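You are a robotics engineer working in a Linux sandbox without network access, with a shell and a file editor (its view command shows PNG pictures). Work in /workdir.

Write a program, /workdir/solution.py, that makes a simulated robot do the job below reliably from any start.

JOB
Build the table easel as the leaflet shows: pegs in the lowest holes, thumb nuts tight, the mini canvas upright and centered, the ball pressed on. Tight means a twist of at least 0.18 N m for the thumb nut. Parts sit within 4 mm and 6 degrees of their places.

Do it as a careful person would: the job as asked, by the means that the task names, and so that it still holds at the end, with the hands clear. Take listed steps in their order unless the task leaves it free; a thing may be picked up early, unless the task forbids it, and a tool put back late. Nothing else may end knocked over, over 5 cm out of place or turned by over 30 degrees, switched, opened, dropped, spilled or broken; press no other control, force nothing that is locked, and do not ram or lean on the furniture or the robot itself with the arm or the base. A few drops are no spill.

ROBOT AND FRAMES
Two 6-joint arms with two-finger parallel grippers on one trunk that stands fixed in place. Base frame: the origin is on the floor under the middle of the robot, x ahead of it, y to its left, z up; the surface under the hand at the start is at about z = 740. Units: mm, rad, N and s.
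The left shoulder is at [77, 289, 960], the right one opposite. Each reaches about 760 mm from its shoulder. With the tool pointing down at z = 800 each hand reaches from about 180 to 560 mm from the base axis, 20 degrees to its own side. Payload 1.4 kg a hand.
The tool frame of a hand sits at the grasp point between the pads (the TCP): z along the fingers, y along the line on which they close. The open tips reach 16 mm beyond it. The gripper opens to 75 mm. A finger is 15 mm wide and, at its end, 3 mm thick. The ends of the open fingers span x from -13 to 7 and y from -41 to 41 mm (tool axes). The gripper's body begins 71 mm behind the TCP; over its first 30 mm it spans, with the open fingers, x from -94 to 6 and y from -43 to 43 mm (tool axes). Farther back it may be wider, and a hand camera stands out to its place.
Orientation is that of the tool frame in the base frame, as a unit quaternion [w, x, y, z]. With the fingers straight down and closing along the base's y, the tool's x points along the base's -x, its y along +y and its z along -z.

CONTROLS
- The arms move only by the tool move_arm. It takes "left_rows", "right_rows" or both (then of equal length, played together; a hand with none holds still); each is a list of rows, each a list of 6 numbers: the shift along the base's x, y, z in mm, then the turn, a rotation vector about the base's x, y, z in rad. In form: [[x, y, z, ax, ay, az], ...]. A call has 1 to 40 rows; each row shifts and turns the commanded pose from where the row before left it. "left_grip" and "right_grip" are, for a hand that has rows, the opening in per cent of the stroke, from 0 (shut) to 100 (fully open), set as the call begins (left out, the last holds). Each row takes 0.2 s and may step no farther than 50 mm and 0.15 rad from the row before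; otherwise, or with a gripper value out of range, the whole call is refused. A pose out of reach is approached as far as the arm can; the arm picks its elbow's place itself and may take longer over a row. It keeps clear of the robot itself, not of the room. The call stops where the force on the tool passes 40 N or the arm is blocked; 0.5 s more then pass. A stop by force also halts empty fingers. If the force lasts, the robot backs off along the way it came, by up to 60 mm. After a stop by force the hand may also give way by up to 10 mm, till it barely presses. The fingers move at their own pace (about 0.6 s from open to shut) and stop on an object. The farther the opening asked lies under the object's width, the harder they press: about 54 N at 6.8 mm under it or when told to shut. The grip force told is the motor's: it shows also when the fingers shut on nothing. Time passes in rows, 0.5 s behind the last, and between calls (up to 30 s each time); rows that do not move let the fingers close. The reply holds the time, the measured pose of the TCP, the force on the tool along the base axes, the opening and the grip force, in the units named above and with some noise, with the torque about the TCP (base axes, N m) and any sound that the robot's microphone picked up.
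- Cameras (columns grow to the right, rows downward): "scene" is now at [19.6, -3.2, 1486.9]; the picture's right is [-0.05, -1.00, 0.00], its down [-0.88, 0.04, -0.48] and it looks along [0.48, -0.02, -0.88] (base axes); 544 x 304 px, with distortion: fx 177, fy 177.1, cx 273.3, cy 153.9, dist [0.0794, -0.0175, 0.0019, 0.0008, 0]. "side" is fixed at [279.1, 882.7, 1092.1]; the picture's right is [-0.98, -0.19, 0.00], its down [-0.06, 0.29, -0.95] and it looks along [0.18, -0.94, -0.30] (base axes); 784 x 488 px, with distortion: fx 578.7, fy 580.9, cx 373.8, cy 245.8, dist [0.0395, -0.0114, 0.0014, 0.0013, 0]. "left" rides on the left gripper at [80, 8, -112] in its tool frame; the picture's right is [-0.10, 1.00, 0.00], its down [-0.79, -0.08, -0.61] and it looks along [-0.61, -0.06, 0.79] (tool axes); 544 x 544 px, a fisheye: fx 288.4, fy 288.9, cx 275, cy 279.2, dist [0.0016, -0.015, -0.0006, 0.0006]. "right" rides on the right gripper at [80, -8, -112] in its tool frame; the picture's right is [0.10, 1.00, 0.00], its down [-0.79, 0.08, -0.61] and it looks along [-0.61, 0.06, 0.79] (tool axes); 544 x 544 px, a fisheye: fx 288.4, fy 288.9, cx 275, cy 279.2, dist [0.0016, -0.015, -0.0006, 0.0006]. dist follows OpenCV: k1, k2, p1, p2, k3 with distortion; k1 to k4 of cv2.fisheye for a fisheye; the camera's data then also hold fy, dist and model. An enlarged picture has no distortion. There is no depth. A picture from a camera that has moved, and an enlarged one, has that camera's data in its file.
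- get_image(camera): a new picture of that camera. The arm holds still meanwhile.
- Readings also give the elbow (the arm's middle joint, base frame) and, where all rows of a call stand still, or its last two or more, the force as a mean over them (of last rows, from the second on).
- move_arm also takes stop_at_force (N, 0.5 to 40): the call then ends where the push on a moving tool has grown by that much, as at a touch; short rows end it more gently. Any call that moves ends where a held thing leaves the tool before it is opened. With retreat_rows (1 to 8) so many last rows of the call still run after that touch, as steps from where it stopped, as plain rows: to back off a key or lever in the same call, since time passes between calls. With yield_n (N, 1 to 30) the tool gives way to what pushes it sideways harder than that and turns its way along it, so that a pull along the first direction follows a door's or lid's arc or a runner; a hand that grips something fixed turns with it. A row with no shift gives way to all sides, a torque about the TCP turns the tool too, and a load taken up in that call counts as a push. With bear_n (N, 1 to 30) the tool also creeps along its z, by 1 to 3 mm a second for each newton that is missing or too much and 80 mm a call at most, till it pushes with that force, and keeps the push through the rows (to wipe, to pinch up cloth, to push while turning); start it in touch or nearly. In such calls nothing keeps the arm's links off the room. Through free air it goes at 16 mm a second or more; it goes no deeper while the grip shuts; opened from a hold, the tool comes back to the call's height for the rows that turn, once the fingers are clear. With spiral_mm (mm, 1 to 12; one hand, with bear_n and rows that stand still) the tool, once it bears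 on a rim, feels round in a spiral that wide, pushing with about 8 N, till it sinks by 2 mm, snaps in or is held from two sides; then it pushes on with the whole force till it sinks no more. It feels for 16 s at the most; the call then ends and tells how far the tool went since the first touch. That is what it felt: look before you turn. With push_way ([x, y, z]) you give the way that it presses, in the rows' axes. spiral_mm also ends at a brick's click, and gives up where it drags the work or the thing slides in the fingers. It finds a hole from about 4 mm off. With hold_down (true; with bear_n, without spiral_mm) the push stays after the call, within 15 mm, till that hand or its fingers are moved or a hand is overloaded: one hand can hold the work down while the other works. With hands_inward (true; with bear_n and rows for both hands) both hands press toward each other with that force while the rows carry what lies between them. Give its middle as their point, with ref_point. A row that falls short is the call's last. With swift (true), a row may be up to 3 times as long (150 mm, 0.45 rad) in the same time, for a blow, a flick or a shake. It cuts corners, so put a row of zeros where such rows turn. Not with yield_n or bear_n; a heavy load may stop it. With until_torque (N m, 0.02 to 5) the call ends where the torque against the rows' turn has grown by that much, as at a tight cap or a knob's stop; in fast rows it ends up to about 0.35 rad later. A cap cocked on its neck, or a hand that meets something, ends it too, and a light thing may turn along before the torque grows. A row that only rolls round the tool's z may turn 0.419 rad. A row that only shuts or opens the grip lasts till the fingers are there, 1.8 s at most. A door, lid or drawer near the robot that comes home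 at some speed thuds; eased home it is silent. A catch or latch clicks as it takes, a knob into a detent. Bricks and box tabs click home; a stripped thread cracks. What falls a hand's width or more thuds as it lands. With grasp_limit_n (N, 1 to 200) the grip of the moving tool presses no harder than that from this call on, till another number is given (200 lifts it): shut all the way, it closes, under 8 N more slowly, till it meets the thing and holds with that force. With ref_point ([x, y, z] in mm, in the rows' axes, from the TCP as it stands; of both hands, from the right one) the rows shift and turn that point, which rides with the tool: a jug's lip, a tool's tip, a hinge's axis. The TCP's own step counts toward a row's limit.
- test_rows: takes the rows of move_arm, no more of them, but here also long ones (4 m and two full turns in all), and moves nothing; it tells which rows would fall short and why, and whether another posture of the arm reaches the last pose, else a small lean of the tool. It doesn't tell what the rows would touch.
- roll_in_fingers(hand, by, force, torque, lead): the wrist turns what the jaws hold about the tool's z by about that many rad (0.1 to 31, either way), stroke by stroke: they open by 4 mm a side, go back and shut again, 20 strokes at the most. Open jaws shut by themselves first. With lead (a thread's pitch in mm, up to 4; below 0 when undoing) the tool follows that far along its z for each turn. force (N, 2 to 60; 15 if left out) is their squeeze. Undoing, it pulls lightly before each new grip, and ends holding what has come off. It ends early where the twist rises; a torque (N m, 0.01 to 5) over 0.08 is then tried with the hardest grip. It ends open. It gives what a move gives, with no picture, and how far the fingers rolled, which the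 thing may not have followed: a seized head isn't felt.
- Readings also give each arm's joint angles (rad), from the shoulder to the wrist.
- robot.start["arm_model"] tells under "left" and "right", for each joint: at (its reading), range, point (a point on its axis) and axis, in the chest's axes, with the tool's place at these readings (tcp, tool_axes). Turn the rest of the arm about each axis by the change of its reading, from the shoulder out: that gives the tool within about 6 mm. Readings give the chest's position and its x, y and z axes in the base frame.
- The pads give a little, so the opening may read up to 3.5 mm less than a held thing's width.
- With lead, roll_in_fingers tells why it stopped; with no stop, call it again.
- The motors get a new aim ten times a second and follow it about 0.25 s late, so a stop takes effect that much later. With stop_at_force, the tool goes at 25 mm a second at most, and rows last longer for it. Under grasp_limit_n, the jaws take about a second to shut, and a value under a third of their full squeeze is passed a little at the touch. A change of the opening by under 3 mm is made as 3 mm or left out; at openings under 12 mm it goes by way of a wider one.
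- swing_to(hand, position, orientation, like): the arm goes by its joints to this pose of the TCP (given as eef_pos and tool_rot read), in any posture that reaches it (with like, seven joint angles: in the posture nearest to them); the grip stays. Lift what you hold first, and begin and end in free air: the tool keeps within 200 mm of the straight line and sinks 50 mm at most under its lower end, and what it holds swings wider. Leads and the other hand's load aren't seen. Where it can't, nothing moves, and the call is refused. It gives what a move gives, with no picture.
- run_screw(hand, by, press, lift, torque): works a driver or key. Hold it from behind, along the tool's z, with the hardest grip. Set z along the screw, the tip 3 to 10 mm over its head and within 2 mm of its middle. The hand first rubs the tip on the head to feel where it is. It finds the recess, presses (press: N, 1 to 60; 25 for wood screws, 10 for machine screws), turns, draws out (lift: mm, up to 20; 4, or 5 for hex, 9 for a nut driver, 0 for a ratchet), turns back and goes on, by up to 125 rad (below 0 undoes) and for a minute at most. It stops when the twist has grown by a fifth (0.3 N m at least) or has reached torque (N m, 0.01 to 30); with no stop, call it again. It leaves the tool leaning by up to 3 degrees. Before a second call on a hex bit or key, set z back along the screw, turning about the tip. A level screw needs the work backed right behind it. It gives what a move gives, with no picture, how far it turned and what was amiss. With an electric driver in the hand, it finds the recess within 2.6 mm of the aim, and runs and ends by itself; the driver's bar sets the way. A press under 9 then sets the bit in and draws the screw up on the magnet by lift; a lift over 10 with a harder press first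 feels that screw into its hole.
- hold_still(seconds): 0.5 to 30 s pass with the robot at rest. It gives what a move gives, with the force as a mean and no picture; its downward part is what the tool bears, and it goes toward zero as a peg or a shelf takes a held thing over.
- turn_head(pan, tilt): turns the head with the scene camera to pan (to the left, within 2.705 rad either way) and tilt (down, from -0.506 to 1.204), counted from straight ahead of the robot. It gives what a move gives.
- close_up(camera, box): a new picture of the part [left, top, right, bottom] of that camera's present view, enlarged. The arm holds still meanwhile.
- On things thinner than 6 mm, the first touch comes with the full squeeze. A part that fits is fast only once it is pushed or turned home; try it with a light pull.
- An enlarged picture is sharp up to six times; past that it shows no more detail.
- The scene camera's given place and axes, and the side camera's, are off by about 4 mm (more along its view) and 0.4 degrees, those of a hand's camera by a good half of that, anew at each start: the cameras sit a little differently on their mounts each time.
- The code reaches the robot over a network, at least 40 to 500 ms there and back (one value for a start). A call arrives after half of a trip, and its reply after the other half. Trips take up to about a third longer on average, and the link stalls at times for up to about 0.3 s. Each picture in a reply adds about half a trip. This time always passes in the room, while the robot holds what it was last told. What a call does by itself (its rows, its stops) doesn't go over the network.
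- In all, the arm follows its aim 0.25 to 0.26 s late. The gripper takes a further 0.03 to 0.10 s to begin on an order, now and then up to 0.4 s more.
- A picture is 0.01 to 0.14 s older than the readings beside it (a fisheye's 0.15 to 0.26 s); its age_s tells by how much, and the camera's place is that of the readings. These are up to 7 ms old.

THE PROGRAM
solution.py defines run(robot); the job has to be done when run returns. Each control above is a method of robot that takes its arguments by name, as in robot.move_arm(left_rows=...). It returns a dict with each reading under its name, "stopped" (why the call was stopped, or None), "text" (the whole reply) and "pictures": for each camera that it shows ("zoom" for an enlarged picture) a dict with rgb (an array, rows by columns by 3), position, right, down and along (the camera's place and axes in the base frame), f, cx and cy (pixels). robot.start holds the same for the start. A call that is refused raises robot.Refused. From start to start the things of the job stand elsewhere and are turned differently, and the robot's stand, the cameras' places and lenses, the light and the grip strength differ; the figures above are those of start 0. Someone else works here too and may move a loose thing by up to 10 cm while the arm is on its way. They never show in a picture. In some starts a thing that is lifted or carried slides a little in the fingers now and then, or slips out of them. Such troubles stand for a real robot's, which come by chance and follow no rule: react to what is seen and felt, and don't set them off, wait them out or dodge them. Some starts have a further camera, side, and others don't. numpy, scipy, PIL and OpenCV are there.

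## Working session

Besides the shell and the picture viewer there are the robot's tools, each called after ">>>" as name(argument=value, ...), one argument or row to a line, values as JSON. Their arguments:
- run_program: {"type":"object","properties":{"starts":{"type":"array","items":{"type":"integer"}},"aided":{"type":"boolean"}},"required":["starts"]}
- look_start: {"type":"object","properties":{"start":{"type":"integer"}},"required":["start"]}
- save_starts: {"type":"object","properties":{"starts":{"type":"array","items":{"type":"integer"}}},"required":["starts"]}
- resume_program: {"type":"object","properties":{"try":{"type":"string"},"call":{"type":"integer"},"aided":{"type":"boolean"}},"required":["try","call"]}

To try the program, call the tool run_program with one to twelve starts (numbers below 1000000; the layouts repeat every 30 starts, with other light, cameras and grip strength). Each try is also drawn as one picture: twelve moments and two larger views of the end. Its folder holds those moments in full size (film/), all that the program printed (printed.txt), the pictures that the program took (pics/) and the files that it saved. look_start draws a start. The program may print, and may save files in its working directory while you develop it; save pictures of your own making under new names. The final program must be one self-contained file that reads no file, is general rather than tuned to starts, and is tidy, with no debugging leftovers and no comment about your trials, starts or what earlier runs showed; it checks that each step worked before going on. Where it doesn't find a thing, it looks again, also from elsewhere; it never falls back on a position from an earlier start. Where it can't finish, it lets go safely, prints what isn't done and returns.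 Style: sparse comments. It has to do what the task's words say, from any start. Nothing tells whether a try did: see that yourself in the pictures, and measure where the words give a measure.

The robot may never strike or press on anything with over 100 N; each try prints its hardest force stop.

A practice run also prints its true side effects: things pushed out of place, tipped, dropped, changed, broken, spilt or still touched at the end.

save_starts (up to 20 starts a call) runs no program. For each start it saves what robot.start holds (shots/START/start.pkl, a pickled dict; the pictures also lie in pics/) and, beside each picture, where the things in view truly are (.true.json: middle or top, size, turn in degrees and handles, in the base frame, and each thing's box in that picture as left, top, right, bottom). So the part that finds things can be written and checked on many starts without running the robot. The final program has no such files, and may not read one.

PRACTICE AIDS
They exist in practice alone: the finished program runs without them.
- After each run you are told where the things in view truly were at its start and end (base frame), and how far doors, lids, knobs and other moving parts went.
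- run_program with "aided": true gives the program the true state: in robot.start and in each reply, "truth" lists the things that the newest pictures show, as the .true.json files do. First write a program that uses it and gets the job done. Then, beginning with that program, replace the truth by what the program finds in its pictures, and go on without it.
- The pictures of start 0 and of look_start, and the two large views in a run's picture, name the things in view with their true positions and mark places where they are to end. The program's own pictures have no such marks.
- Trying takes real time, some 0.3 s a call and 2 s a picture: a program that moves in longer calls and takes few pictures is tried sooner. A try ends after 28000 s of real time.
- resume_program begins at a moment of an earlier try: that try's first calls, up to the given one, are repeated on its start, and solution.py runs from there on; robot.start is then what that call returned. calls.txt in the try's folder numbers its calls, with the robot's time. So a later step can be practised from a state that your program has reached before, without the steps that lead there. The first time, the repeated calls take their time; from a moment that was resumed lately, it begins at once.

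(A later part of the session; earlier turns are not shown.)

```bash
cd /workdir && cat src/f_fit.py src/g_arm.py
```

```text
# ---------------------------------------------------------------- fitting shapes to pictures

class Node:
    """A frame hung on a parent. play (6 x k) spans its uncertain shift and turn about `pivot`, in its own axes."""

    def __init__(self, T, parent=None, shape=None, play=None, pivot=None):
        self.T, self.parent, self.shape = np.array(T, float), parent, shape
        self.loosen(play, pivot)

    def loosen(self, play=None, pivot=None):
        play = np.zeros(6) if play is None else np.asarray(play, float)
        if play.ndim == 1:
            play = np.diag(play * MM_DEG)[:, play > 0]
        self.play, self.pivot = play, np.zeros(3) if pivot is None else np.asarray(pivot, float)
        self.x = np.zeros(play.shape[1])
        return self

    def local(self):
        if not self.x.size:
            return self.T
        d = self.play @ self.x
        R = rot(d[3:])
        return self.T @ pose(d[:3] + self.pivot - R @ self.pivot, R)

    def world(self):
        return self.local() if self.parent is None else self.parent.world() @ self.local()

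    def ancestry(self):
        return [self] + ([] if self.parent is None else self.parent.ancestry())

    def put(self, T, parent=None, play=None):
        self.T, self.parent = np.array(T, float), parent
        return self.loosen(play, None if self.shape is None else self.shape.centre)


def first_hit(bodies, C, rays):
    """What rays from the camera C meet first: distance, normal (camera axes) and tint."""
    dist, normal, tint = np.full(len(rays), np.inf), np.zeros((len(rays), 3)), np.full(len(rays), GREY)
    for body in bodies:
        M = inv(body.world()) @ C
        own = rays @ M[:3, :3].T
        to = body.shape.centre - M[:3, 3]
        k = np.flatnonzero(to @ to - np.maximum(own @ to, 0) ** 2 < body.shape.radius ** 2)
        if k.size:
            d, n, t = body.shape.cast(M[:3, 3], own[k])
            closer = d < dist[k]
            k = k[closer]
            dist[k], normal[k], tint[k] = d[closer], n[closer] @ M[:3, :3], t[closer]
    return dist, normal, tint


class Trace:
    """Points on the visible edges of one body in one view, and the picture's edges near each of them."""

    def __init__(self, view, body, bodies, reach, most=420):
        self.view, self.body, self.hung_on = view, body, body.ancestry() + view.node.ancestry()
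        shape, C = body.shape, view.node.world()
        M = inv(C) @ body.world()
        a, b = shape.verts[shape.edges[:, 0]], shape.verts[shape.edges[:, 1]]
        to_eye = inv(M)[:3, 3] - (a + b) / 2
        to_eye /= norm(to_eye, axis=1, keepdims=True)
        facing = np.einsum("ijk,ik->ij", shape.sides, to_eye)
        fronts = (facing > 0).sum(1)
        live = np.where(shape.kinds == RIM, facing[:, 0] > 0.15, np.where(shape.kinds == SHARP, fronts > 0, fronts == 1))
        e = np.flatnonzero(live)
        steps = np.maximum(1, (norm(b[e] - a[e], axis=1) / 0.5).astype(int))
        part = (np.arange(steps.sum()) - np.repeat(np.cumsum(steps) - steps, steps) + 0.5) / np.repeat(steps, steps)
        e, steps = np.repeat(e, steps), np.repeat(steps, steps)
        P = a[e] + (b[e] - a[e]) * part[:, None]
        Pc = apply(M, P)
        uv = view.pixels(Pc)
        along = view.pixels(apply(M, P + (b[e] - a[e]) / steps[:, None])) - uv
        length = norm(along, axis=1)
        ok = (Pc[:, 2] > 0.35 * norm(Pc, axis=1)) & (uv > 4).all(1) & (uv < (view.w - 5, view.h - 5)).all(1)
        run = np.cumsum(length * ok)
        self.pace = max(2.5, run[-1] / most) if run.size else 2.5
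        k = np.flatnonzero(np.diff(np.floor(run / self.pace), prepend=0) > 0)
        e, P, Pc, uv, part = e[k], P[k], Pc[k], uv[k], part[k]
        along = along[k] / length[k, None]
        across = along[:, ::-1] * (-1, 1)

        depth = norm(Pc, axis=1)
        rays = np.vstack([Pc / depth[:, None], view.rays(uv - 1.2 * across), view.rays(uv + 1.2 * across)])
        dist, normal, tint = (v.reshape(3, len(P), *v.shape[1:]) for v in first_hit(bodies, C, rays))
        rim = shape.kinds[e] == RIM
        self.colour = CHROMA[tint[2]] - CHROMA[tint[1]]
        self.shade = (tint[1] == BLACK) * 1.0 - (tint[2] == BLACK)
        inward = view.pixels(apply(M, P + 0.1 * shape.sides[e, 1])) - uv
        self.shade[rim] = -np.sign((inward * across).sum(1))[rim]
        self.colour[rim] = 0
        crease = (normal[1] * normal[2]).sum(1) < 0.85
        step = np.abs(np.minimum(dist[1], 1e4) - np.minimum(dist[2], 1e4)) > 6 + 8 * depth / view.f[0]
        self.worth = np.where(rim | (tint[1] != tint[2]), 1.0, np.where(crease, 0.6, 0.3 * step))
        clear = (dist[0] > depth - 0.8) & (np.minimum(dist[1], dist[2]) > depth - 3 - 10 * depth / view.f[0])
        k = np.flatnonzero(clear & (self.worth > 0))
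        self.edge, self.part, self.P, self.uv, self.across = e[k], part[k], P[k], uv[k], across[k]
        self.colour, self.shade, self.worth = self.colour[k], self.shade[k], self.worth[k]
        self.scale = view.f[0] / depth[k]
        self.at, self.score = np.zeros((len(k), 5)), np.zeros((len(k), 5))
        if k.size:
            self._search(along[k], reach)

    def _search(self, along, reach):
        s = np.arange(-2 * int(reach + 4), 2 * int(reach + 4) + 1) * 0.5
        path = self.uv[:, None] + s[None, :, None] * self.across[:, None]
        rgb = sum(cv2.remap(self.view.smooth, (path + t * along[:, None]).astype(np.float32), None, cv2.INTER_LINEAR,
                            borderMode=cv2.BORDER_REPLICATE) for t in (-1.3, 0, 1.3)) / 3
        slope = norm(ndimage.gaussian_filter1d(rgb, 1.5, axis=1, order=1), axis=2)
        total = rgb.sum(2) + 24
        chroma = np.stack([rgb[..., 0] - rgb[..., 2], rgb[..., 0] - rgb[..., 1]], -1) / total[..., None]
        d_light = np.log(np.roll(total, -3, 1) / np.roll(total, 3, 1))
        d_chroma = np.roll(chroma, -4, 1) - np.roll(chroma, 4, 1)
        size = (self.colour ** 2).sum(1)[:, None]
        match = (d_chroma * self.colour[:, None]).sum(2) / np.maximum(size, 1e-6)
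        plain = np.where(self.shade[:, None] == 0, np.abs(d_light) / 0.2, d_light * self.shade[:, None] / 0.3)
        plain = np.clip(plain, 0, 1)
        score = np.where(size > 0.02, np.clip(2.0 * match, 0, 1) * 0.85 + 0.15 * plain * (match > -0.1), 0.8 * plain)
        left, right = np.roll(slope, 1, 1), np.roll(slope, -1, 1)
        peak = (slope > left) & (slope >= right) & (slope > 0.7) & (np.abs(s) <= reach)
        score = score * peak * np.sqrt(slope / ndimage.maximum_filter1d(slope + 1e-6, 9, axis=1))
        best = np.argsort(-score * (1 - 0.3 * np.abs(s) / reach), axis=1)[:, :5]
        fine = s + 0.25 * (left - right) / np.minimum(left - 2 * slope + right, -1e-6)
        self.at, self.score = np.take_along_axis(fine, best, 1), np.take_along_axis(score, best, 1)

    def offsets(self):
        M = inv(self.view.node.world()) @ self.body.world()
        return ((self.view.pixels(apply(M, self.P)) - self.uv) * self.across).sum(1)


class Fit:
    """Moves the loose nodes until the targets' edges lie on the edges in the views."""

    def __init__(self, views, targets, others=(), reach=6.0, rounds=3):
        bodies = list(targets) + [b for b in others if b not in targets]
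        chained = [n for b in list(targets) + [v.node for v in views] for n in b.ancestry()]
        self.nodes = [n for n in dict.fromkeys(chained) if n.x.size]
        self.cuts = np.cumsum([0] + [n.x.size for n in self.nodes])
        self.cov = np.eye(self.cuts[-1])
        for i in range(rounds):
            self.traces = []
            for v in views:
                for b in targets:
                    far = norm(apply(b.world(), b.shape.centre) - v.node.world()[:3, 3])
                    span = float(np.clip(reach * 0.35 ** i * v.f[0] / far, 3, 60))
                    t = Trace(v, b, bodies, span)
                    t.span = span
                    if len(t.P):
                        self.traces.append(t)
            if self.traces:
                self._solve(i == 0)

    def _put(self, x):
        for n, a, b in zip(self.nodes, self.cuts, self.cuts[1:]):
            n.x = x[a:b].copy()

    def _solve(self, wide):
        def stack(f):
            return np.concatenate([f(t) for t in self.traces])

        x0 = np.concatenate([np.zeros(0)] + [n.x for n in self.nodes])
        at, score, worth = stack(lambda t: t.at), stack(lambda t: t.score), stack(lambda t: t.worth)
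        span = stack(lambda t: np.full(len(t.P), t.span))
        floor = stack(lambda t: np.maximum(0.6, 0.14 * t.scale))
        weight = worth * stack(lambda t: np.minimum(1.0, t.pace / t.scale / 3) * 0.5)
        J = np.zeros((len(at), len(x0)))
        for node, first in zip(self.nodes, self.cuts):
            for i in range(node.x.size):
                node.x[i] += 1e-3
                J[:, first + i] = stack(lambda t: t.offsets() * 1e3 if node in t.hung_on else np.zeros(len(t.P)))
                node.x[i] -= 1e-3

        def agreement(d, sigma):
            r = at - (J @ d)[:, None]
            return r, score * np.exp(-0.5 * (r / sigma[:, None]) ** 2)

        def settle(d, spreads):
            H = np.eye(len(x0))
            for spread in spreads:
                sigma = np.maximum(span * spread, floor)
                r, p = agreement(d, sigma)
                p = p / (p.sum(1, keepdims=True) + 0.15) * (weight / sigma ** 2)[:, None]
                H = (J.T * p.sum(1)) @ J + np.eye(len(x0))
                d = d + np.linalg.solve(H, J.T @ (p * r).sum(1) - x0 - d)
            merit = 2 * weight @ agreement(d, 1.5 * floor)[1].max(1, initial=0) - 0.5 * (x0 + d) @ (x0 + d)
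            return merit, d, H

        tries = [settle(np.zeros(len(x0)), np.geomspace(top, 0.02, 14)) for top in (0.6, 0.3, 0.12)]
        if wide and len(x0):
            rng = np.random.default_rng(0)
            seeds = rng.normal(size=(200, len(x0))) * rng.uniform(0.3, 1.5, (200, 1))
            seeds /= np.maximum(1, np.sqrt(((seeds @ J.T / span) ** 2).mean(1)) / 0.6)[:, None]
            rank = [weight @ agreement(d, np.maximum(0.15 * span, floor))[1].max(1) for d in seeds]
            tries += [settle(seeds[i], np.geomspace(0.2, 0.02, 12)) for i in np.argsort(rank)[-8:]]
        _, d, H = max(tries, key=lambda t: t[0])
        self._put(x0 + d)
        self.cov = np.linalg.inv(H)
        hit, i = agreement(d, 1.8 * floor)[1].max(1, initial=0), 0
        for t in self.traces:
            t.hit, i = hit[i:i + len(t.P)], i + len(t.P)

    def quality(self, body, longest=np.inf):
        """The share of a body's expected edges, up to some length, that were found."""
        found = expected = 0.0
        for t in self.traces:
            if t.body is body:
                ends = body.shape.verts[body.shape.edges[t.edge]]
                w = t.worth ** 2 * t.pace * (norm(ends[:, 0] - ends[:, 1], axis=1) < longest)
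                found, expected = found + w @ np.minimum(t.hit / 0.6, 1), expected + w.sum()
        return found / (expected + 8)

    def likeness(self, body):
        """A quality that gives holes and ends more say, to tell a part from its mirror image."""
        return self.quality(body) + 0.5 * self.quality(body, 26)

    def own_cov(self, node):
        a = self.cuts[self.nodes.index(node)]
        return self.cov[a:a + node.x.size, a:a + node.x.size]

    def keep(self, node):
        """Makes the fitted pose, and what is left of its uncertainty, the node's new starting point."""
        play = node.play @ np.linalg.cholesky(self.own_cov(node))
        node.T = node.local()
        node.loosen(play, node.pivot)

    def spread(self, f):
        """The covariance of a vector function of the nodes' poses."""
        x0 = np.concatenate([np.zeros(0)] + [n.x for n in self.nodes])
        f0, G = f(), []
        for i in range(len(x0)):
            self._put(x0 + 1e-3 * np.eye(len(x0))[i])
            G.append((f() - f0) * 1e3)
        self._put(x0)
        G = np.array(G).reshape(len(x0), len(f0))
        return G.T @ self.cov @ G


# ---------------------------------------------------------------- an arm and the errors of its readings

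# Shift and turn of the arm's foot and of its tool, joint offsets, and joint sag per N m.
ERROR_MEAN = np.r_[np.zeros(18), np.array([0, 0.03, 0.02, 0.33, 1.1, 0]) * DEG]
ERROR_SPREAD = np.r_[(12, 6, 6, 1, 1.5, 1.5) * MM_DEG, (1.3, 1.3, 1.3, 0.3, 0.3, 1) * MM_DEG,
                     np.array([1.3, 1, 0.7, 4.5, 1.3, 1.3, 0, 0.03, 0.04, 0.12, 0.25, 0]) * DEG]
SCATTER = np.diag(((0.6, 0.6, 0.6, 0.12, 0.12, 0.15) * MM_DEG) ** 2)
BACKLASH = 0.11 * DEG
LINK_WEIGHTS = np.array([14.4, 9.6, 4.6, 3.9, 6.9])
PARKED = np.array([-0.7, 0, 1.5, 1.4, 1.57, 0])
STILL = [0.0] * 6
OCTAHEDRON = np.vstack([np.eye(3), -np.eye(3)])


def weight_torques(hand, q):
    P, A, T = chain(hand, q)
    centres = np.concatenate([(P[..., 1:4, :] + P[..., 2:5, :]) / 2, P[..., 4:5, :], apply(T, [(-40, 0, -80)])], -2)
    carried = np.triu(np.ones((6, 5)), -1) * LINK_WEIGHTS
    lever = (carried @ centres - carried.sum(1)[:, None] * P) / 1000
    return lever[..., 0] * A[..., 1] - lever[..., 1] * A[..., 0]


class Arm:
    """Moves one arm in true coordinates; its error model is learnt from what its camera sees."""

    def __init__(self, robot, hand):
        self.robot, self.hand = robot, hand
        self.x, self.cov, self.sightings = np.zeros(24), np.eye(24), []
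        self.foot, self.tip, self.offset, self.sag = self._unpack(self.x)
        self.bias, self.bias_at, self.slack, self.q_read = np.zeros(6), np.zeros(6), 0.0, None
        self.tool, self.held = Node(np.eye(4)), None
        self.fingers, self.body = Node(np.eye(4), self.tool), Node(np.eye(4), self.tool, HAND_BODY)
        self.take(robot.start)
        self.aim, self.aim_votes = self.read, 5
        self.full_view = View(robot.start["pictures"][hand])
        self.told_mount = inv(self.read) @ self.full_view.T
        self.lens = self.full_view.node = Node(self.told_mount, self.tool, play=[1.5, 1.5, 2.5, 0.25, 0.25, 0.25])

    def _unpack(self, x):
        p, root = ERROR_MEAN + ERROR_SPREAD * x, shift(60, 300 * SIDE[self.hand], 960)
        return root @ pose(p[:3], rot(p[3:6])) @ inv(root), pose(p[6:9], rot(p[9:12])), p[12:18], p[18:]

    def model(self, q_read, x):
        foot, tip, offset, sag = self._unpack(x)
        return foot @ chain(self.hand, q_read + offset + sag * weight_torques(self.hand, q_read))[2] @ tip

    def slopes(self, q_read):
        T = self.model(q_read, self.x)
        return np.stack([gap_between(T, self.model(q_read, self.x + 1e-3 * e)) * 1e3 for e in np.eye(24)], -1)

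    def links(self, q):
        P, A, T = chain(self.hand, q)
        return apply(self.foot, P), A @ self.foot[:3, :3].T, self.foot @ T @ self.tip

    def joints(self, T):
        """True joint angles for true tool poses, and the room left to the limits."""
        return joints_for(self.hand, inv(self.foot) @ T @ inv(self.tip), self.offset)

    def _bias(self, q):
        return self.bias * math.exp(-((q - self.bias_at) ** 2).sum() / 0.5)

    def _locate(self):
        self.q = self.q_read + self.offset + self.sag * weight_torques(self.hand, self.q_read)
        self.q[0] += self.slack
        self.T = stepped(self.links(self.q)[2], self._bias(self.q))
        self.tool.put(self.T)

    def _read_at(self, T):
        q = joints_for(self.hand, T)[0]
        if self.q_read is not None:
            self.slack = float(np.clip(self.slack - (q[0] - self.q_read[0]), -BACKLASH, BACKLASH))
        self.read, self.q_read = T, q
        self._locate()

    def take(self, reply):
        self._read_at(from_reading(reply[self.hand + "_eef_pos"], reply[self.hand + "_tool_rot"]))
        self.gap, self.stopped = reply[self.hand + "_finger_gap"], reply["stopped"]
        self.force = np.array(reply.get(self.hand + "_mean force", reply[self.hand + "_wrist_force"]))
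        self.fingers.shape = finger_shape(self.gap)
        return reply

    def snap(self, points=None):
        """A picture from the hand, enlarged around the given points; the tool is left loose for fitting."""
        if points is None:
            view = View(self.robot.get_image(camera=self.hand)["pictures"][self.hand])
        else:
            box = self.full_view.box_around(apply(inv(self.lens.world()), points))
            view = View(self.robot.close_up(camera=self.hand, box=box)["pictures"]["zoom"])
        self._read_at(view.T @ inv(self.told_mount))
        view.node = self.lens
        self.loosen()
        return view

    def loosen(self):
        J, own = self.slopes(self._q_taut()), np.kron(np.eye(2), self.T[:3, :3].T)
        self.tool.put(self.T, play=own @ np.linalg.cholesky(J @ self.cov @ J.T + 2 * SCATTER))

    def _q_taut(self):
        return self.q_read + self.slack * np.eye(6)[0]

    def learn(self, fit, lasting=True):
        """Takes over the tool pose found by a fit, and refines the error model with it."""
        T, tool = self.tool.world(), self.tool
        if lasting:
            inverse = np.linalg.inv(fit.own_cov(tool))
            spread = np.linalg.inv(inverse - 0.98 * np.eye(6))
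            play = np.kron(np.eye(2), tool.T[:3, :3]) @ tool.play
            weight = np.linalg.inv(np.linalg.cholesky(play @ spread @ play.T + SCATTER))
            self.sightings.append((self._q_taut(), stepped(tool.T, play @ spread @ inverse @ tool.x), weight))
            self._refit()
        self.bias = np.zeros(6)
        self._locate()
        self.bias, self.bias_at = gap_between(self.T, T), self.q
        self._locate()

    def _refit(self):
        q, seen, weight = (np.array(v) for v in zip(*self.sightings))
        for _ in range(3):
            r = (weight @ gap_between(self.model(q, self.x), seen)[..., None])[..., 0]
            trust = 1 / np.sqrt(1 + (r ** 2).sum(1) / 30)
            trust[-1] = max(trust[-1], len(q) < 4)
            J, r = (weight @ self.slopes(q) * trust[:, None, None]).reshape(-1, 24), (r * trust[:, None]).ravel()
            self.cov = np.linalg.inv(J.T @ J + np.eye(24))
            self.x = self.x + self.cov @ (J.T @ r - self.x)
        self.foot, self.tip, self.offset, self.sag = self._unpack(self.x)

    def _rows(self, qs):
        q_read = qs - self.offset - self.sag * weight_torques(self.hand, qs - self.offset)
        slack, last = self.slack, self.q[0]
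        for q, row in zip(qs, q_read):
            slack, last = float(np.clip(slack - 2 * (q[0] - last), -BACKLASH, BACKLASH)), q[0]
            row[0] -= slack
        poses = np.concatenate([self.aim[None], chain(self.hand, q_read)[2]])
        rows = []
        for d in gap_between(poses[:-1], poses[1:]):
            n = int(max(norm(d[:3]) / 45, norm(d[3:]) / 0.14)) + 1
            rows += [list(d / n)] * n
        return rows

    def play(self, rows, gap=None, trust=0.15, **options):
        """Runs rows and tracks where the command brings the arm to rest; trust is the weight of the last reading."""
        if gap is not None:
            options[self.hand + "_grip"] = float(np.clip(gap / 0.75, 0, 100))
        for i in range(0, len(rows), 40):
            reply = self.take(self.robot.move_arm(**{self.hand + "_rows": rows[i:i + 40]}, **options))
            if self.stopped or "bear_n" in options:
                self.lose_aim()
                return reply
            for row in rows[i:i + 40]:
                self.aim = stepped(self.aim, np.array(row))
        if trust and np.any(rows):
            self.aim_votes += 1
            self.aim = stepped(self.aim, gap_between(self.aim, self.read) * max(trust, 1 / self.aim_votes))
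        return reply

    def lose_aim(self):
        self.aim, self.aim_votes = self.read, 0

    def follow(self, corners, gap=None):
        qs, last = [], self.q
        for q in corners:
            n = int(np.abs(q - last).max() / 0.07) + 2
            ease = np.linspace(0, 1, n + 1)[1:]
            qs += [last + (q - last) * (0.5 * t + 0.5 * t * t * (3 - 2 * t)) for t in ease] + [q]
            last = q
        return self.play(self._rows(np.array(qs)) + [STILL], gap)

    def slide(self, T, step=12.0, rest=2, **options):
        """A straight move to the true pose T."""
        d = gap_between(self.T, T)
        poses = line(self.T, T, int(max(norm(d[:3]), 300 * norm(d[3:])) / step) + 1)[1:]
        poses = np.array([stepped(P, -self._bias(q)) for P, q in zip(poses, self.joints(poses)[0])])
        return self.play(self._rows(self.joints(poses)[0]) + [STILL] * rest, **options)

    def set_gap(self, gap, **options):
        return self.play([STILL] * 4, gap, **options)
```

```bash
cd /workdir && cat src/h_plan.py src/i_grips.py src/j_bench.py
```

```text
# ---------------------------------------------------------------- room to move

FAR = 45.0
PLATFORM = Node(np.eye(4), shape=Shape(BLACK).box((-100, 170), (-440, 440), (790, 860))
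                .box((-80, 40), (-50, 50), (860, 1600)).done())
LIMB_RADII = np.r_[np.full(6, 55.0), np.linspace(52, 42, 7), 38, 38]
BULK_POINTS = np.array([(-44, 0, -130), (-44, 0, -70), (-10, 0, -15), (88, 0, -117), (35, 0, -122)], float)
BULK_RADII = np.array([45.0, 72, 52, 26, 22])


def limb_balls(arm, P, A):
    upper, fore = np.linspace(0, 1, 7)[:6, None], np.linspace(0, 1, 7)[:, None]
    return np.concatenate([P[:, 1:2] * (1 - upper) + P[:, 2:3] * upper, P[:, 2:3] * (1 - fore) + P[:, 3:4] * fore,
                           P[:, 4:5], P[:, 4:5] + 60 * SIDE[arm.hand] * A[:, 4:5]], 1)


def ball_gaps(a, ra, b, rb):
    return (norm(a[:, :, None] - b[:, None], axis=-1) - ra[:, None] - rb).min((1, 2))


def cloud_gaps(points, radii, T, bodies):
    """The least distance between the bodies and a cloud of balls carried along the poses T."""
    best, middle = np.full(len(T), FAR), (points.min(0) + points.max(0)) / 2
    size, centres = (norm(points - middle, axis=1) + radii).max(), apply(T, [middle])[:, 0]
    for body in bodies:
        back, shape = inv(body.world()), body.shape
        c = apply(back, centres)
        near = np.flatnonzero(norm(np.maximum(0, np.maximum(shape.low - c, c - shape.high)), axis=1) < size + FAR)
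        if near.size:
            own = apply(back @ T[near], points)
            boxed = np.maximum(shape.low - own, own - shape.high)
            boxed = np.maximum(np.maximum(boxed[..., 0], boxed[..., 1]), boxed[..., 2]) - radii
            i, j = np.nonzero(boxed < FAR)
            if i.size:
                exact = np.maximum(shape.distance(own[i, j]) - radii[j], boxed[i, j])
                np.minimum.at(best, near[i], exact)
    return best


def table_gaps(points, radii, T):
    return (T[:, 2, :3] @ points.T - radii).min(1) + T[:, 2, 3] - TABLE


def hand_gaps(T, gap, bodies, tip_grace=0.0):
    points = HAND_POINTS + np.outer(HAND_SLIDE * gap, EY)
    best = cloud_gaps(points, HAND_RADII, T, bodies)
    return np.minimum(best, table_gaps(points, HAND_RADII - tip_grace * (points[:, 2] > -12), T))


def part_gaps(kind, T, bodies, table=True):
    points = CLOUDS[kind]
    best = cloud_gaps(points, np.zeros(len(points)), T, bodies)
    return np.minimum(best, table_gaps(points, 0, T)) if table else best


class Space:
    """What one arm has to keep clear of, as it is now or with the given opening and load."""

    def __init__(self, arm, other, bodies, gap, load=None, other_q=None):
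        self.arm, self.gap, self.load = arm, gap, load
        self.bodies = [b for b in bodies if b is not arm.held] + [PLATFORM]
        self.other = None
        if other is not None:
            P, A, T = other.links(other.q[None] if other_q is None else other_q)
            self.other = np.concatenate([limb_balls(other, P, A), apply(T, BULK_POINTS)], 1).reshape(1, -1, 3)
            self.other_radii = np.tile(np.r_[LIMB_RADII, BULK_RADII], len(T)) + 15

    def limbs(self, q):
        P, A, T = self.arm.links(q)
        balls, bulk = limb_balls(self.arm, P, A), apply(T, BULK_POINTS)
        best = np.minimum((balls[..., 2] - LIMB_RADII).min(1) - TABLE,
                          ball_gaps(bulk, BULK_RADII, balls[:, :10], LIMB_RADII[:10]))
        for body in self.bodies:
            own = apply(inv(body.world()), balls[:, 3:])
            boxed = norm(np.maximum(0, np.maximum(body.shape.low - own, own - body.shape.high)), axis=-1)
            if (boxed - LIMB_RADII[3:]).min() < FAR:
                exact = np.maximum(body.shape.distance(own.reshape(-1, 3)).reshape(boxed.shape), boxed)
                best = np.minimum(best, (exact - LIMB_RADII[3:]).min(1))
        if self.other is not None:
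            best = np.minimum(best, ball_gaps(np.concatenate([balls, bulk], 1), np.r_[LIMB_RADII, BULK_RADII],
                                              self.other, self.other_radii))
        if self.load is not None:
            points = apply(T @ self.load[1], CLOUDS[self.load[0]][::6])
            best = np.minimum(best, ball_gaps(points, np.zeros(points.shape[1]), balls[:, :13], LIMB_RADII[:13]))
            if self.other is not None:
                best = np.minimum(best, ball_gaps(points, np.zeros(points.shape[1]), self.other, self.other_radii))
        return best

    def gaps(self, q):
        T = self.arm.links(q)[2]
        best = np.minimum(self.limbs(q), hand_gaps(T, self.gap, self.bodies))
        if self.load is not None:
            best = np.minimum(best, part_gaps(self.load[0], T @ self.load[1], self.bodies))
        return best

    def route(self, goal, margin=25.0, effort=400):
        """Corners of a joint path to the goal; the margin shrinks only near its two ends."""
        ends = np.array([self.arm.q, goal])
        spare = self.gaps(ends) - 1.5

        def free(a, b):
            q = a + (b - a) * np.linspace(0, 1, int(np.abs(b - a).max() / 0.03) + 2)[1:, None]
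            need = np.minimum(margin, (spare + 70 * norm(q[:, None] - ends, axis=-1)).min(1))
            return all((self.gaps(q[k::4]) >= need[k::4]).all() for k in (2, 0, 1, 3) if k < len(q))

        if free(*ends):
            return [goal]
        rng = np.random.default_rng(0)
        low, high = Q_LOW + self.arm.offset + 0.08, Q_HIGH + self.arm.offset - 0.08
        low[2] = 0.55
        trees = [[(ends[0], None)], [(ends[1], None)]]
        for i in range(effort):
            side = i % 2
            aim = ends[0] + rng.uniform() * (goal - ends[0]) + rng.normal(size=6) * rng.uniform(0.15, 0.9)
            aim[1] -= 0.25 * rng.uniform()
            aim = np.clip(aim, low, high)
            twig = min(trees[side], key=lambda t: norm(t[0] - aim))
            aim = twig[0] + (aim - twig[0]) * min(1.0, rng.uniform(0.3, 1.5) / norm(aim - twig[0]))
            if not free(twig[0], aim):
                continue
            trees[side].append((aim, twig))
            meet = min(trees[1 - side], key=lambda t: norm(t[0] - aim))
            if free(aim, meet[0]):
                halves = [[], []]
                for half, twig in ((halves[side], trees[side][-1]), (halves[1 - side], meet)):
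                    while twig is not None:
                        half.append(twig[0])
                        twig = twig[1]
                corners, path = halves[0][::-1] + halves[1], [0]
                while path[-1] < len(corners) - 1:
                    at = path[-1]
                    path.append(next(j for j in range(len(corners) - 1, at, -1)
                                     if j == at + 1 or free(corners[at], corners[j])))
                return [corners[j] for j in path[1:]]
        return None


# ---------------------------------------------------------------- where parts are held and where they go

PAD = 8.0
ALL_ROUND = [rot(EZ * a) @ EY for a in np.arange(12) * math.pi / 12]

# Pad point, closing direction, width and dislike, all in the part's own axes.
GRIPS = {
    "base": [(apply(BEAM, (x, 0, -9)), BEAM[:3, 1], 34, abs(x) / 30) for x in (-35, 0, 35)]
    + [((k * 94, 15, 13), EX, 22, 4) for k in (-1, 1)] + [((0, 68.5, 12), EY, 22, 4)],
    "upright": [((0, 0, z), y, 16, (z - 72) / 60) for z in (72, 95, 125) for y in (EX, EY)],
    "peg": [((0, 0, z), y, 14, 0) for z in (3, 6.5) for y in ALL_ROUND[::2]] + [((0, 0, 19), EZ, 38, 3)],
    "ledge": [((x, 0, 12), EY, 56, abs(x) / 40) for x in (-90, -44, 0, 44, 90)]
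    + [((x, 15, 10), EZ, 20, 2) for x in (-40, 0, 40)],
    "rail": [((x, 0, 8), y, w, abs(x) / 30) for x in (-55, -25, 0, 25, 55) for y, w in ((EY, 29), (EZ, 16))],
    "nut": [((0, 0, 11), y, 26, 0) for y in ALL_ROUND] + [((0, 0, 7), EZ, 14, 2)],
    "mast": [((0, 0, z), y, w, abs(z - 128) / 60) for z in (128, 185, 210) for y, w in ((EX, 22), (EY, 12))],
    "canvas": [((x, 0, 133), EY, 18, abs(x) / 35) for x in (-80, -55, -33, 0, 33, 55, 80)],
    "clamp": [((0, y, 18), EX, 50, 0.2) for y in (-16, 0, 16)] + [((0, 0, 18), EY, 58, 1), ((0, -12, 17), EZ, 20, 2)],
    "ball": [((0, 0, 11), y, 26, 0) for y in ALL_ROUND],
}


def grips_for(thing, rough):
    """Tool poses in the part's axes as the fingers come in and once they are shut, with widths and dislikes."""
    T = thing.world()
    down, found = -T[2, :3], []
    skews = [(0, 0)]
    if rough:
        skews += [(k * a, 0) for k in (-1, 1) for a in (12, 24, 32, 40)[:4 if thing.kind == "canvas" else 2]]
        skews += [(0, k * 22) for k in (-1, 1) if thing.kind != "canvas"]
    for point, y, width, dislike in GRIPS[thing.kind]:
        if abs(down @ y) > 0.3:
            continue
        z = unit(down - (down @ y) * np.asarray(y))
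        for pitch in np.arange(-8, 9) * 7.5 * DEG:
            for k in (-1, 1):
                shut = frame(point, rot(np.asarray(y) * pitch) @ z, k * np.asarray(y))
                for lean, twist in skews:
                    skew = pose(R=rot(np.cross(y, z) * lean * DEG) @ rot(z * twist * DEG))
                    coming = shift(*point) @ skew @ inv(shift(*point)) @ shut
                    found.append((coming, shut, width, dislike + abs(pitch) + (abs(lean) + abs(twist)) / 5))
    if not found:
        raise Trouble(f"the {thing.kind} lies so that it can't be taken")
    coming, shut, width, dislike = (np.array(v) for v in zip(*found))
    tips = [(x, y, PAD) for x in (-6, 6) for y in (-1, 1)] * np.c_[np.ones(len(width)), width / 2 + 6,
                                                                   np.ones(len(width))][:, None]
    lowest = apply(T @ coming, tips)[..., 2].min(1) - TABLE
    back = np.maximum(0, 2 - lowest) / np.maximum(-(T @ coming)[:, 2, 2], 0.1)
    for G in (coming, shut):
        G[:, :3, 3] -= G[:, :3, 2] * (PAD + back[:, None])
    rest = HAND_POINTS[:, 2] < -12
    ok = (back < 9) & (table_gaps(HAND_POINTS[rest], HAND_RADII[rest], T @ coming) > 3)
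    return coming[ok], shut[ok], width[ok], (dislike + back / 4)[ok]


CAPTURE = dict(upright=1.7, peg=1.3, ledge=2, rail=1.1, nut=1, mast=2.5, canvas=1.6, clamp=2, ball=1.2)


class Seat:
    """A part's place on the easel: its equivalent poses in the beam's axes, and the straight way in.

    mouths are the distances from the seat at which its leading point (beam axes, when seated) enters something;
    play is how loosely it sits, about that point.
    """

    def __init__(self, kind, T, turns, lead, mouths, play, travel=None, out=EZ, side=0):
        self.kind, self.lead, self.mouths, self.play = kind, np.array(lead, float), mouths, play
        self.travel, self.out, self.side, self.capture = travel or mouths[0], out, side, CAPTURE[kind]
        self.poses = np.array([T @ turn(EZ, 2 * math.pi * i / turns) for i in range(turns)])
        self.ways = np.stack([moved(self.poses, out * s) for s in np.linspace(0, self.travel + 8, 4)], 1)


def easel_seats():
    hole, shoulder, stud, dowel = (z - SOCKET_DEPTH for z in (42, 148.4, 176, 256))
    ledge, rail_top, foot = hole + 7, shoulder + 16, -SOCKET_DEPTH
    sides = list(enumerate((-SOCKET_X, SOCKET_X)))
    return ([Seat("upright", shift(x, 0, foot), 2, (x, 0, foot), [SOCKET_DEPTH], (0.15, 0.15, 0.4, 0.7, 0.7, 1), side=i)
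             for i, x in sides]
            + [Seat("peg", shift(x, -21.2, hole) @ turn(EX, -math.pi / 2), 36, (x, 16.8, hole), [24.8],
                    (0.3, 0.3, 1.5, 1.5, 1.5, 0), out=-EY, side=i) for i, x in sides]
            + [Seat("ledge", shift(0, -LEDGE_HOLES, ledge), 1, (0, 0, ledge), [shoulder - ledge],
                    (0.7, 0.7, 0.7, 2.5, 0.4, 0.5), stud - ledge),
               Seat("rail", shift(0, 0, shoulder), 2, (0, 0, shoulder), [stud - shoulder], (1.2, 1.5, 0.4, 1, 0.3, 0.7))]
            + [Seat("nut", shift(x, 0, rail_top), 24, (x, 0, rail_top), [stud - rail_top], (1, 1.5, 1.5, 1, 1, 0), side=i)
               for i, x in sides]
            + [Seat("mast", shift(0, 0, foot), 2, (0, 0, foot), [z - foot for z in (rail_top, ledge + 20, 0)],
                    (0.2, 0.2, 0.5, 0.6, 0.5, 0.8)),
               Seat("canvas", shift(0, -24.5, ledge + 12), 1, (0, -24.5, ledge + 12), [8], (2, 1.5, 0.6, 2, 0.3, 0.7)),
               Seat("clamp", shift(0, -CLAMP_HOLE, ledge + 155), 1, (0, 0, ledge + 162), [dowel - 8.5 - ledge - 162, 7],
                    (1.5, 2, 1.5, 2, 1, 2), dowel - ledge - 155),
               Seat("ball", shift(0, 0, dowel - 8.5), 24, (0, 0, dowel - 8.5), [8.5], (1.5, 2, 1.5, 0, 0, 0))])


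SEATS = easel_seats()


# ---------------------------------------------------------------- the workbench as the robot knows it

class Trouble(Exception):
    pass


def lying_play(T, across, angle):
    """Play of a thing that can only slide and spin on the table."""
    return np.kron(np.eye(2), T[:3, :3].T)[:, [0, 1, 5]] * (across, across, angle * DEG)


def new_thing(kind, T, across=3.0, angle=2.0):
    thing = Node(T, shape=SHAPES[kind]).put(T, play=lying_play(T, across, angle))
    thing.kind, thing.doubted, thing.taken_from = kind, False, T
    return thing


def middle(thing):
    return apply(thing.world(), thing.shape.centre)


class Bench:
    def __init__(self, robot):
        self.robot, self.things, self.fixtures, self.reserved = robot, [], [], []
        self.edge = self.ends = self.head = self.tiles = self.overview_views = None
        self.arms = [Arm(robot, hand) for hand in SIDE]
        self.rng = np.random.default_rng(1)

    def of_kind(self, kind):
        return [t for t in self.things if t.kind == kind]

    def base(self):
        return self.of_kind("base")[0]

    def other(self, arm):
        return self.arms[1 - self.arms.index(arm)]

    def space(self, arm, gap=None):
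        load = None if arm.held is None else (arm.held.kind, arm.held.local())
        return Space(arm, self.other(arm), self.things + self.fixtures, arm.gap if gap is None else gap, load)

    def go(self, arm, q, gap=None, margins=(25, 12, 5)):
        space = self.space(arm, None if gap is None else max(gap, arm.gap))
        for margin in margins:
            corners = space.route(q, margin)
            if corners:
                arm.follow(corners, gap)
                if arm.stopped:
                    raise Trouble(f"the {arm.hand} arm was stopped: {arm.stopped}")
                return
        raise Trouble(f"no free way for the {arm.hand} arm")

    def park(self, arm):
        if np.abs(arm.q - PARKED - arm.offset).max() > 0.1:
            self.go(arm, PARKED + arm.offset)

    def hands(self):
        return [part for arm in self.arms for part in (arm.fingers, arm.body)]

    def fit(self, arm, views, targets, reach, rounds=3):
        return Fit(views, targets, self.things + self.hands(), reach, rounds)

    def in_sight(self, view, things):
        seen = apply(inv(view.node.world()), [middle(t) for t in things])
        return [t for t, p in zip(things, seen) if p[2] > 0.62 * norm(p) and norm(p) < 550]

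    def aim_camera(self, arm):
        fit = Fit([arm.full_view], [arm.fingers], reach=4)
        if fit.quality(arm.fingers) > 0.5:
            fit.keep(arm.lens)
        arm.lens.loosen()

    def viewpoints(self, arm, point, count, near, far, rise=1.0):
        """Random joint angles from which the hand's camera sees the point."""
        rng = self.rng
        away = np.c_[rng.normal(size=(count, 2)), np.full(count, rise)]
        away /= norm(away, axis=1, keepdims=True)
        angles = np.c_[np.arctan2(-away[:, 1], -away[:, 0]), np.arccos(-away[:, 2]), rng.uniform(0, 7, count)]
        aside = np.c_[-rng.uniform(0.25, 0.6, count), rng.uniform(-0.4, 0.4, count)]
        C = np.tile(np.eye(4), (count, 1, 1))
        C[:, :3, :3] = (Rotation.from_euler("ZYZ", angles) * Rotation.from_euler("XY", aside)).as_matrix()
        C[:, :3, 3] = point + away * rng.uniform(near, far, (count, 1))
        q, room = arm.joints(C @ inv(arm.lens.T))
        return q[room > 0.15]

    def calibrate(self, arm):
        """Learns the arm's errors by looking at the larger parts from the most telling postures."""
        base = self.of_kind("base")[0]
        marks = [t for t in self.things if t.kind in ("base", "ledge", "rail", "mast", "upright")]
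        good = 0
        for _ in range(20):
            mark = base if good < 5 else min(marks, key=lambda t: self.rng.uniform(0, 250) - SIDE[arm.hand] * middle(t)[1])
            q = self.viewpoints(arm, middle(mark), 500, 220, 380)[:60]
            q = q[self.space(arm).gaps(q) >= FAR] if len(q) else q
            if not len(q):
                continue
            J = arm.slopes(q) / (np.sqrt(np.diag(SCATTER)))[:, None]
            gain = np.linalg.slogdet(np.eye(6) + J @ arm.cov @ np.swapaxes(J, 1, 2))[1]
            self.go(arm, q[np.argmax(gain - 0.6 * np.abs(q - arm.q).max(1))], margins=(FAR - 1, 30))
            view = arm.snap()
            doubt = 4 * math.sqrt(np.trace(arm.tool.play[:3] @ arm.tool.play[:3].T)) + 3
            self.fit(arm, [view], [mark], min(45, 1.5 * doubt), 2)
            seen = self.in_sight(view, self.things)
            fit = self.fit(arm, [view], seen, 7)
            log("calibrate", arm.hand, mark.kind, round(doubt, 1), [(t.kind, round(float(fit.quality(t)), 2)) for t in seen],
                arm.tool.play @ arm.tool.x / MM_DEG)
            if fit.quality(mark) > 0.6:
                for t in seen:
                    if t.x.size and fit.quality(t) > 0.6:
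                        fit.keep(t)
                arm.learn(fit)
                good += 1
            for t in seen:
                t.x[:] = 0
            if good == 8:
                return
        if good < 3:
            raise Trouble(f"the {arm.hand} hand's camera can't make out the parts")
```

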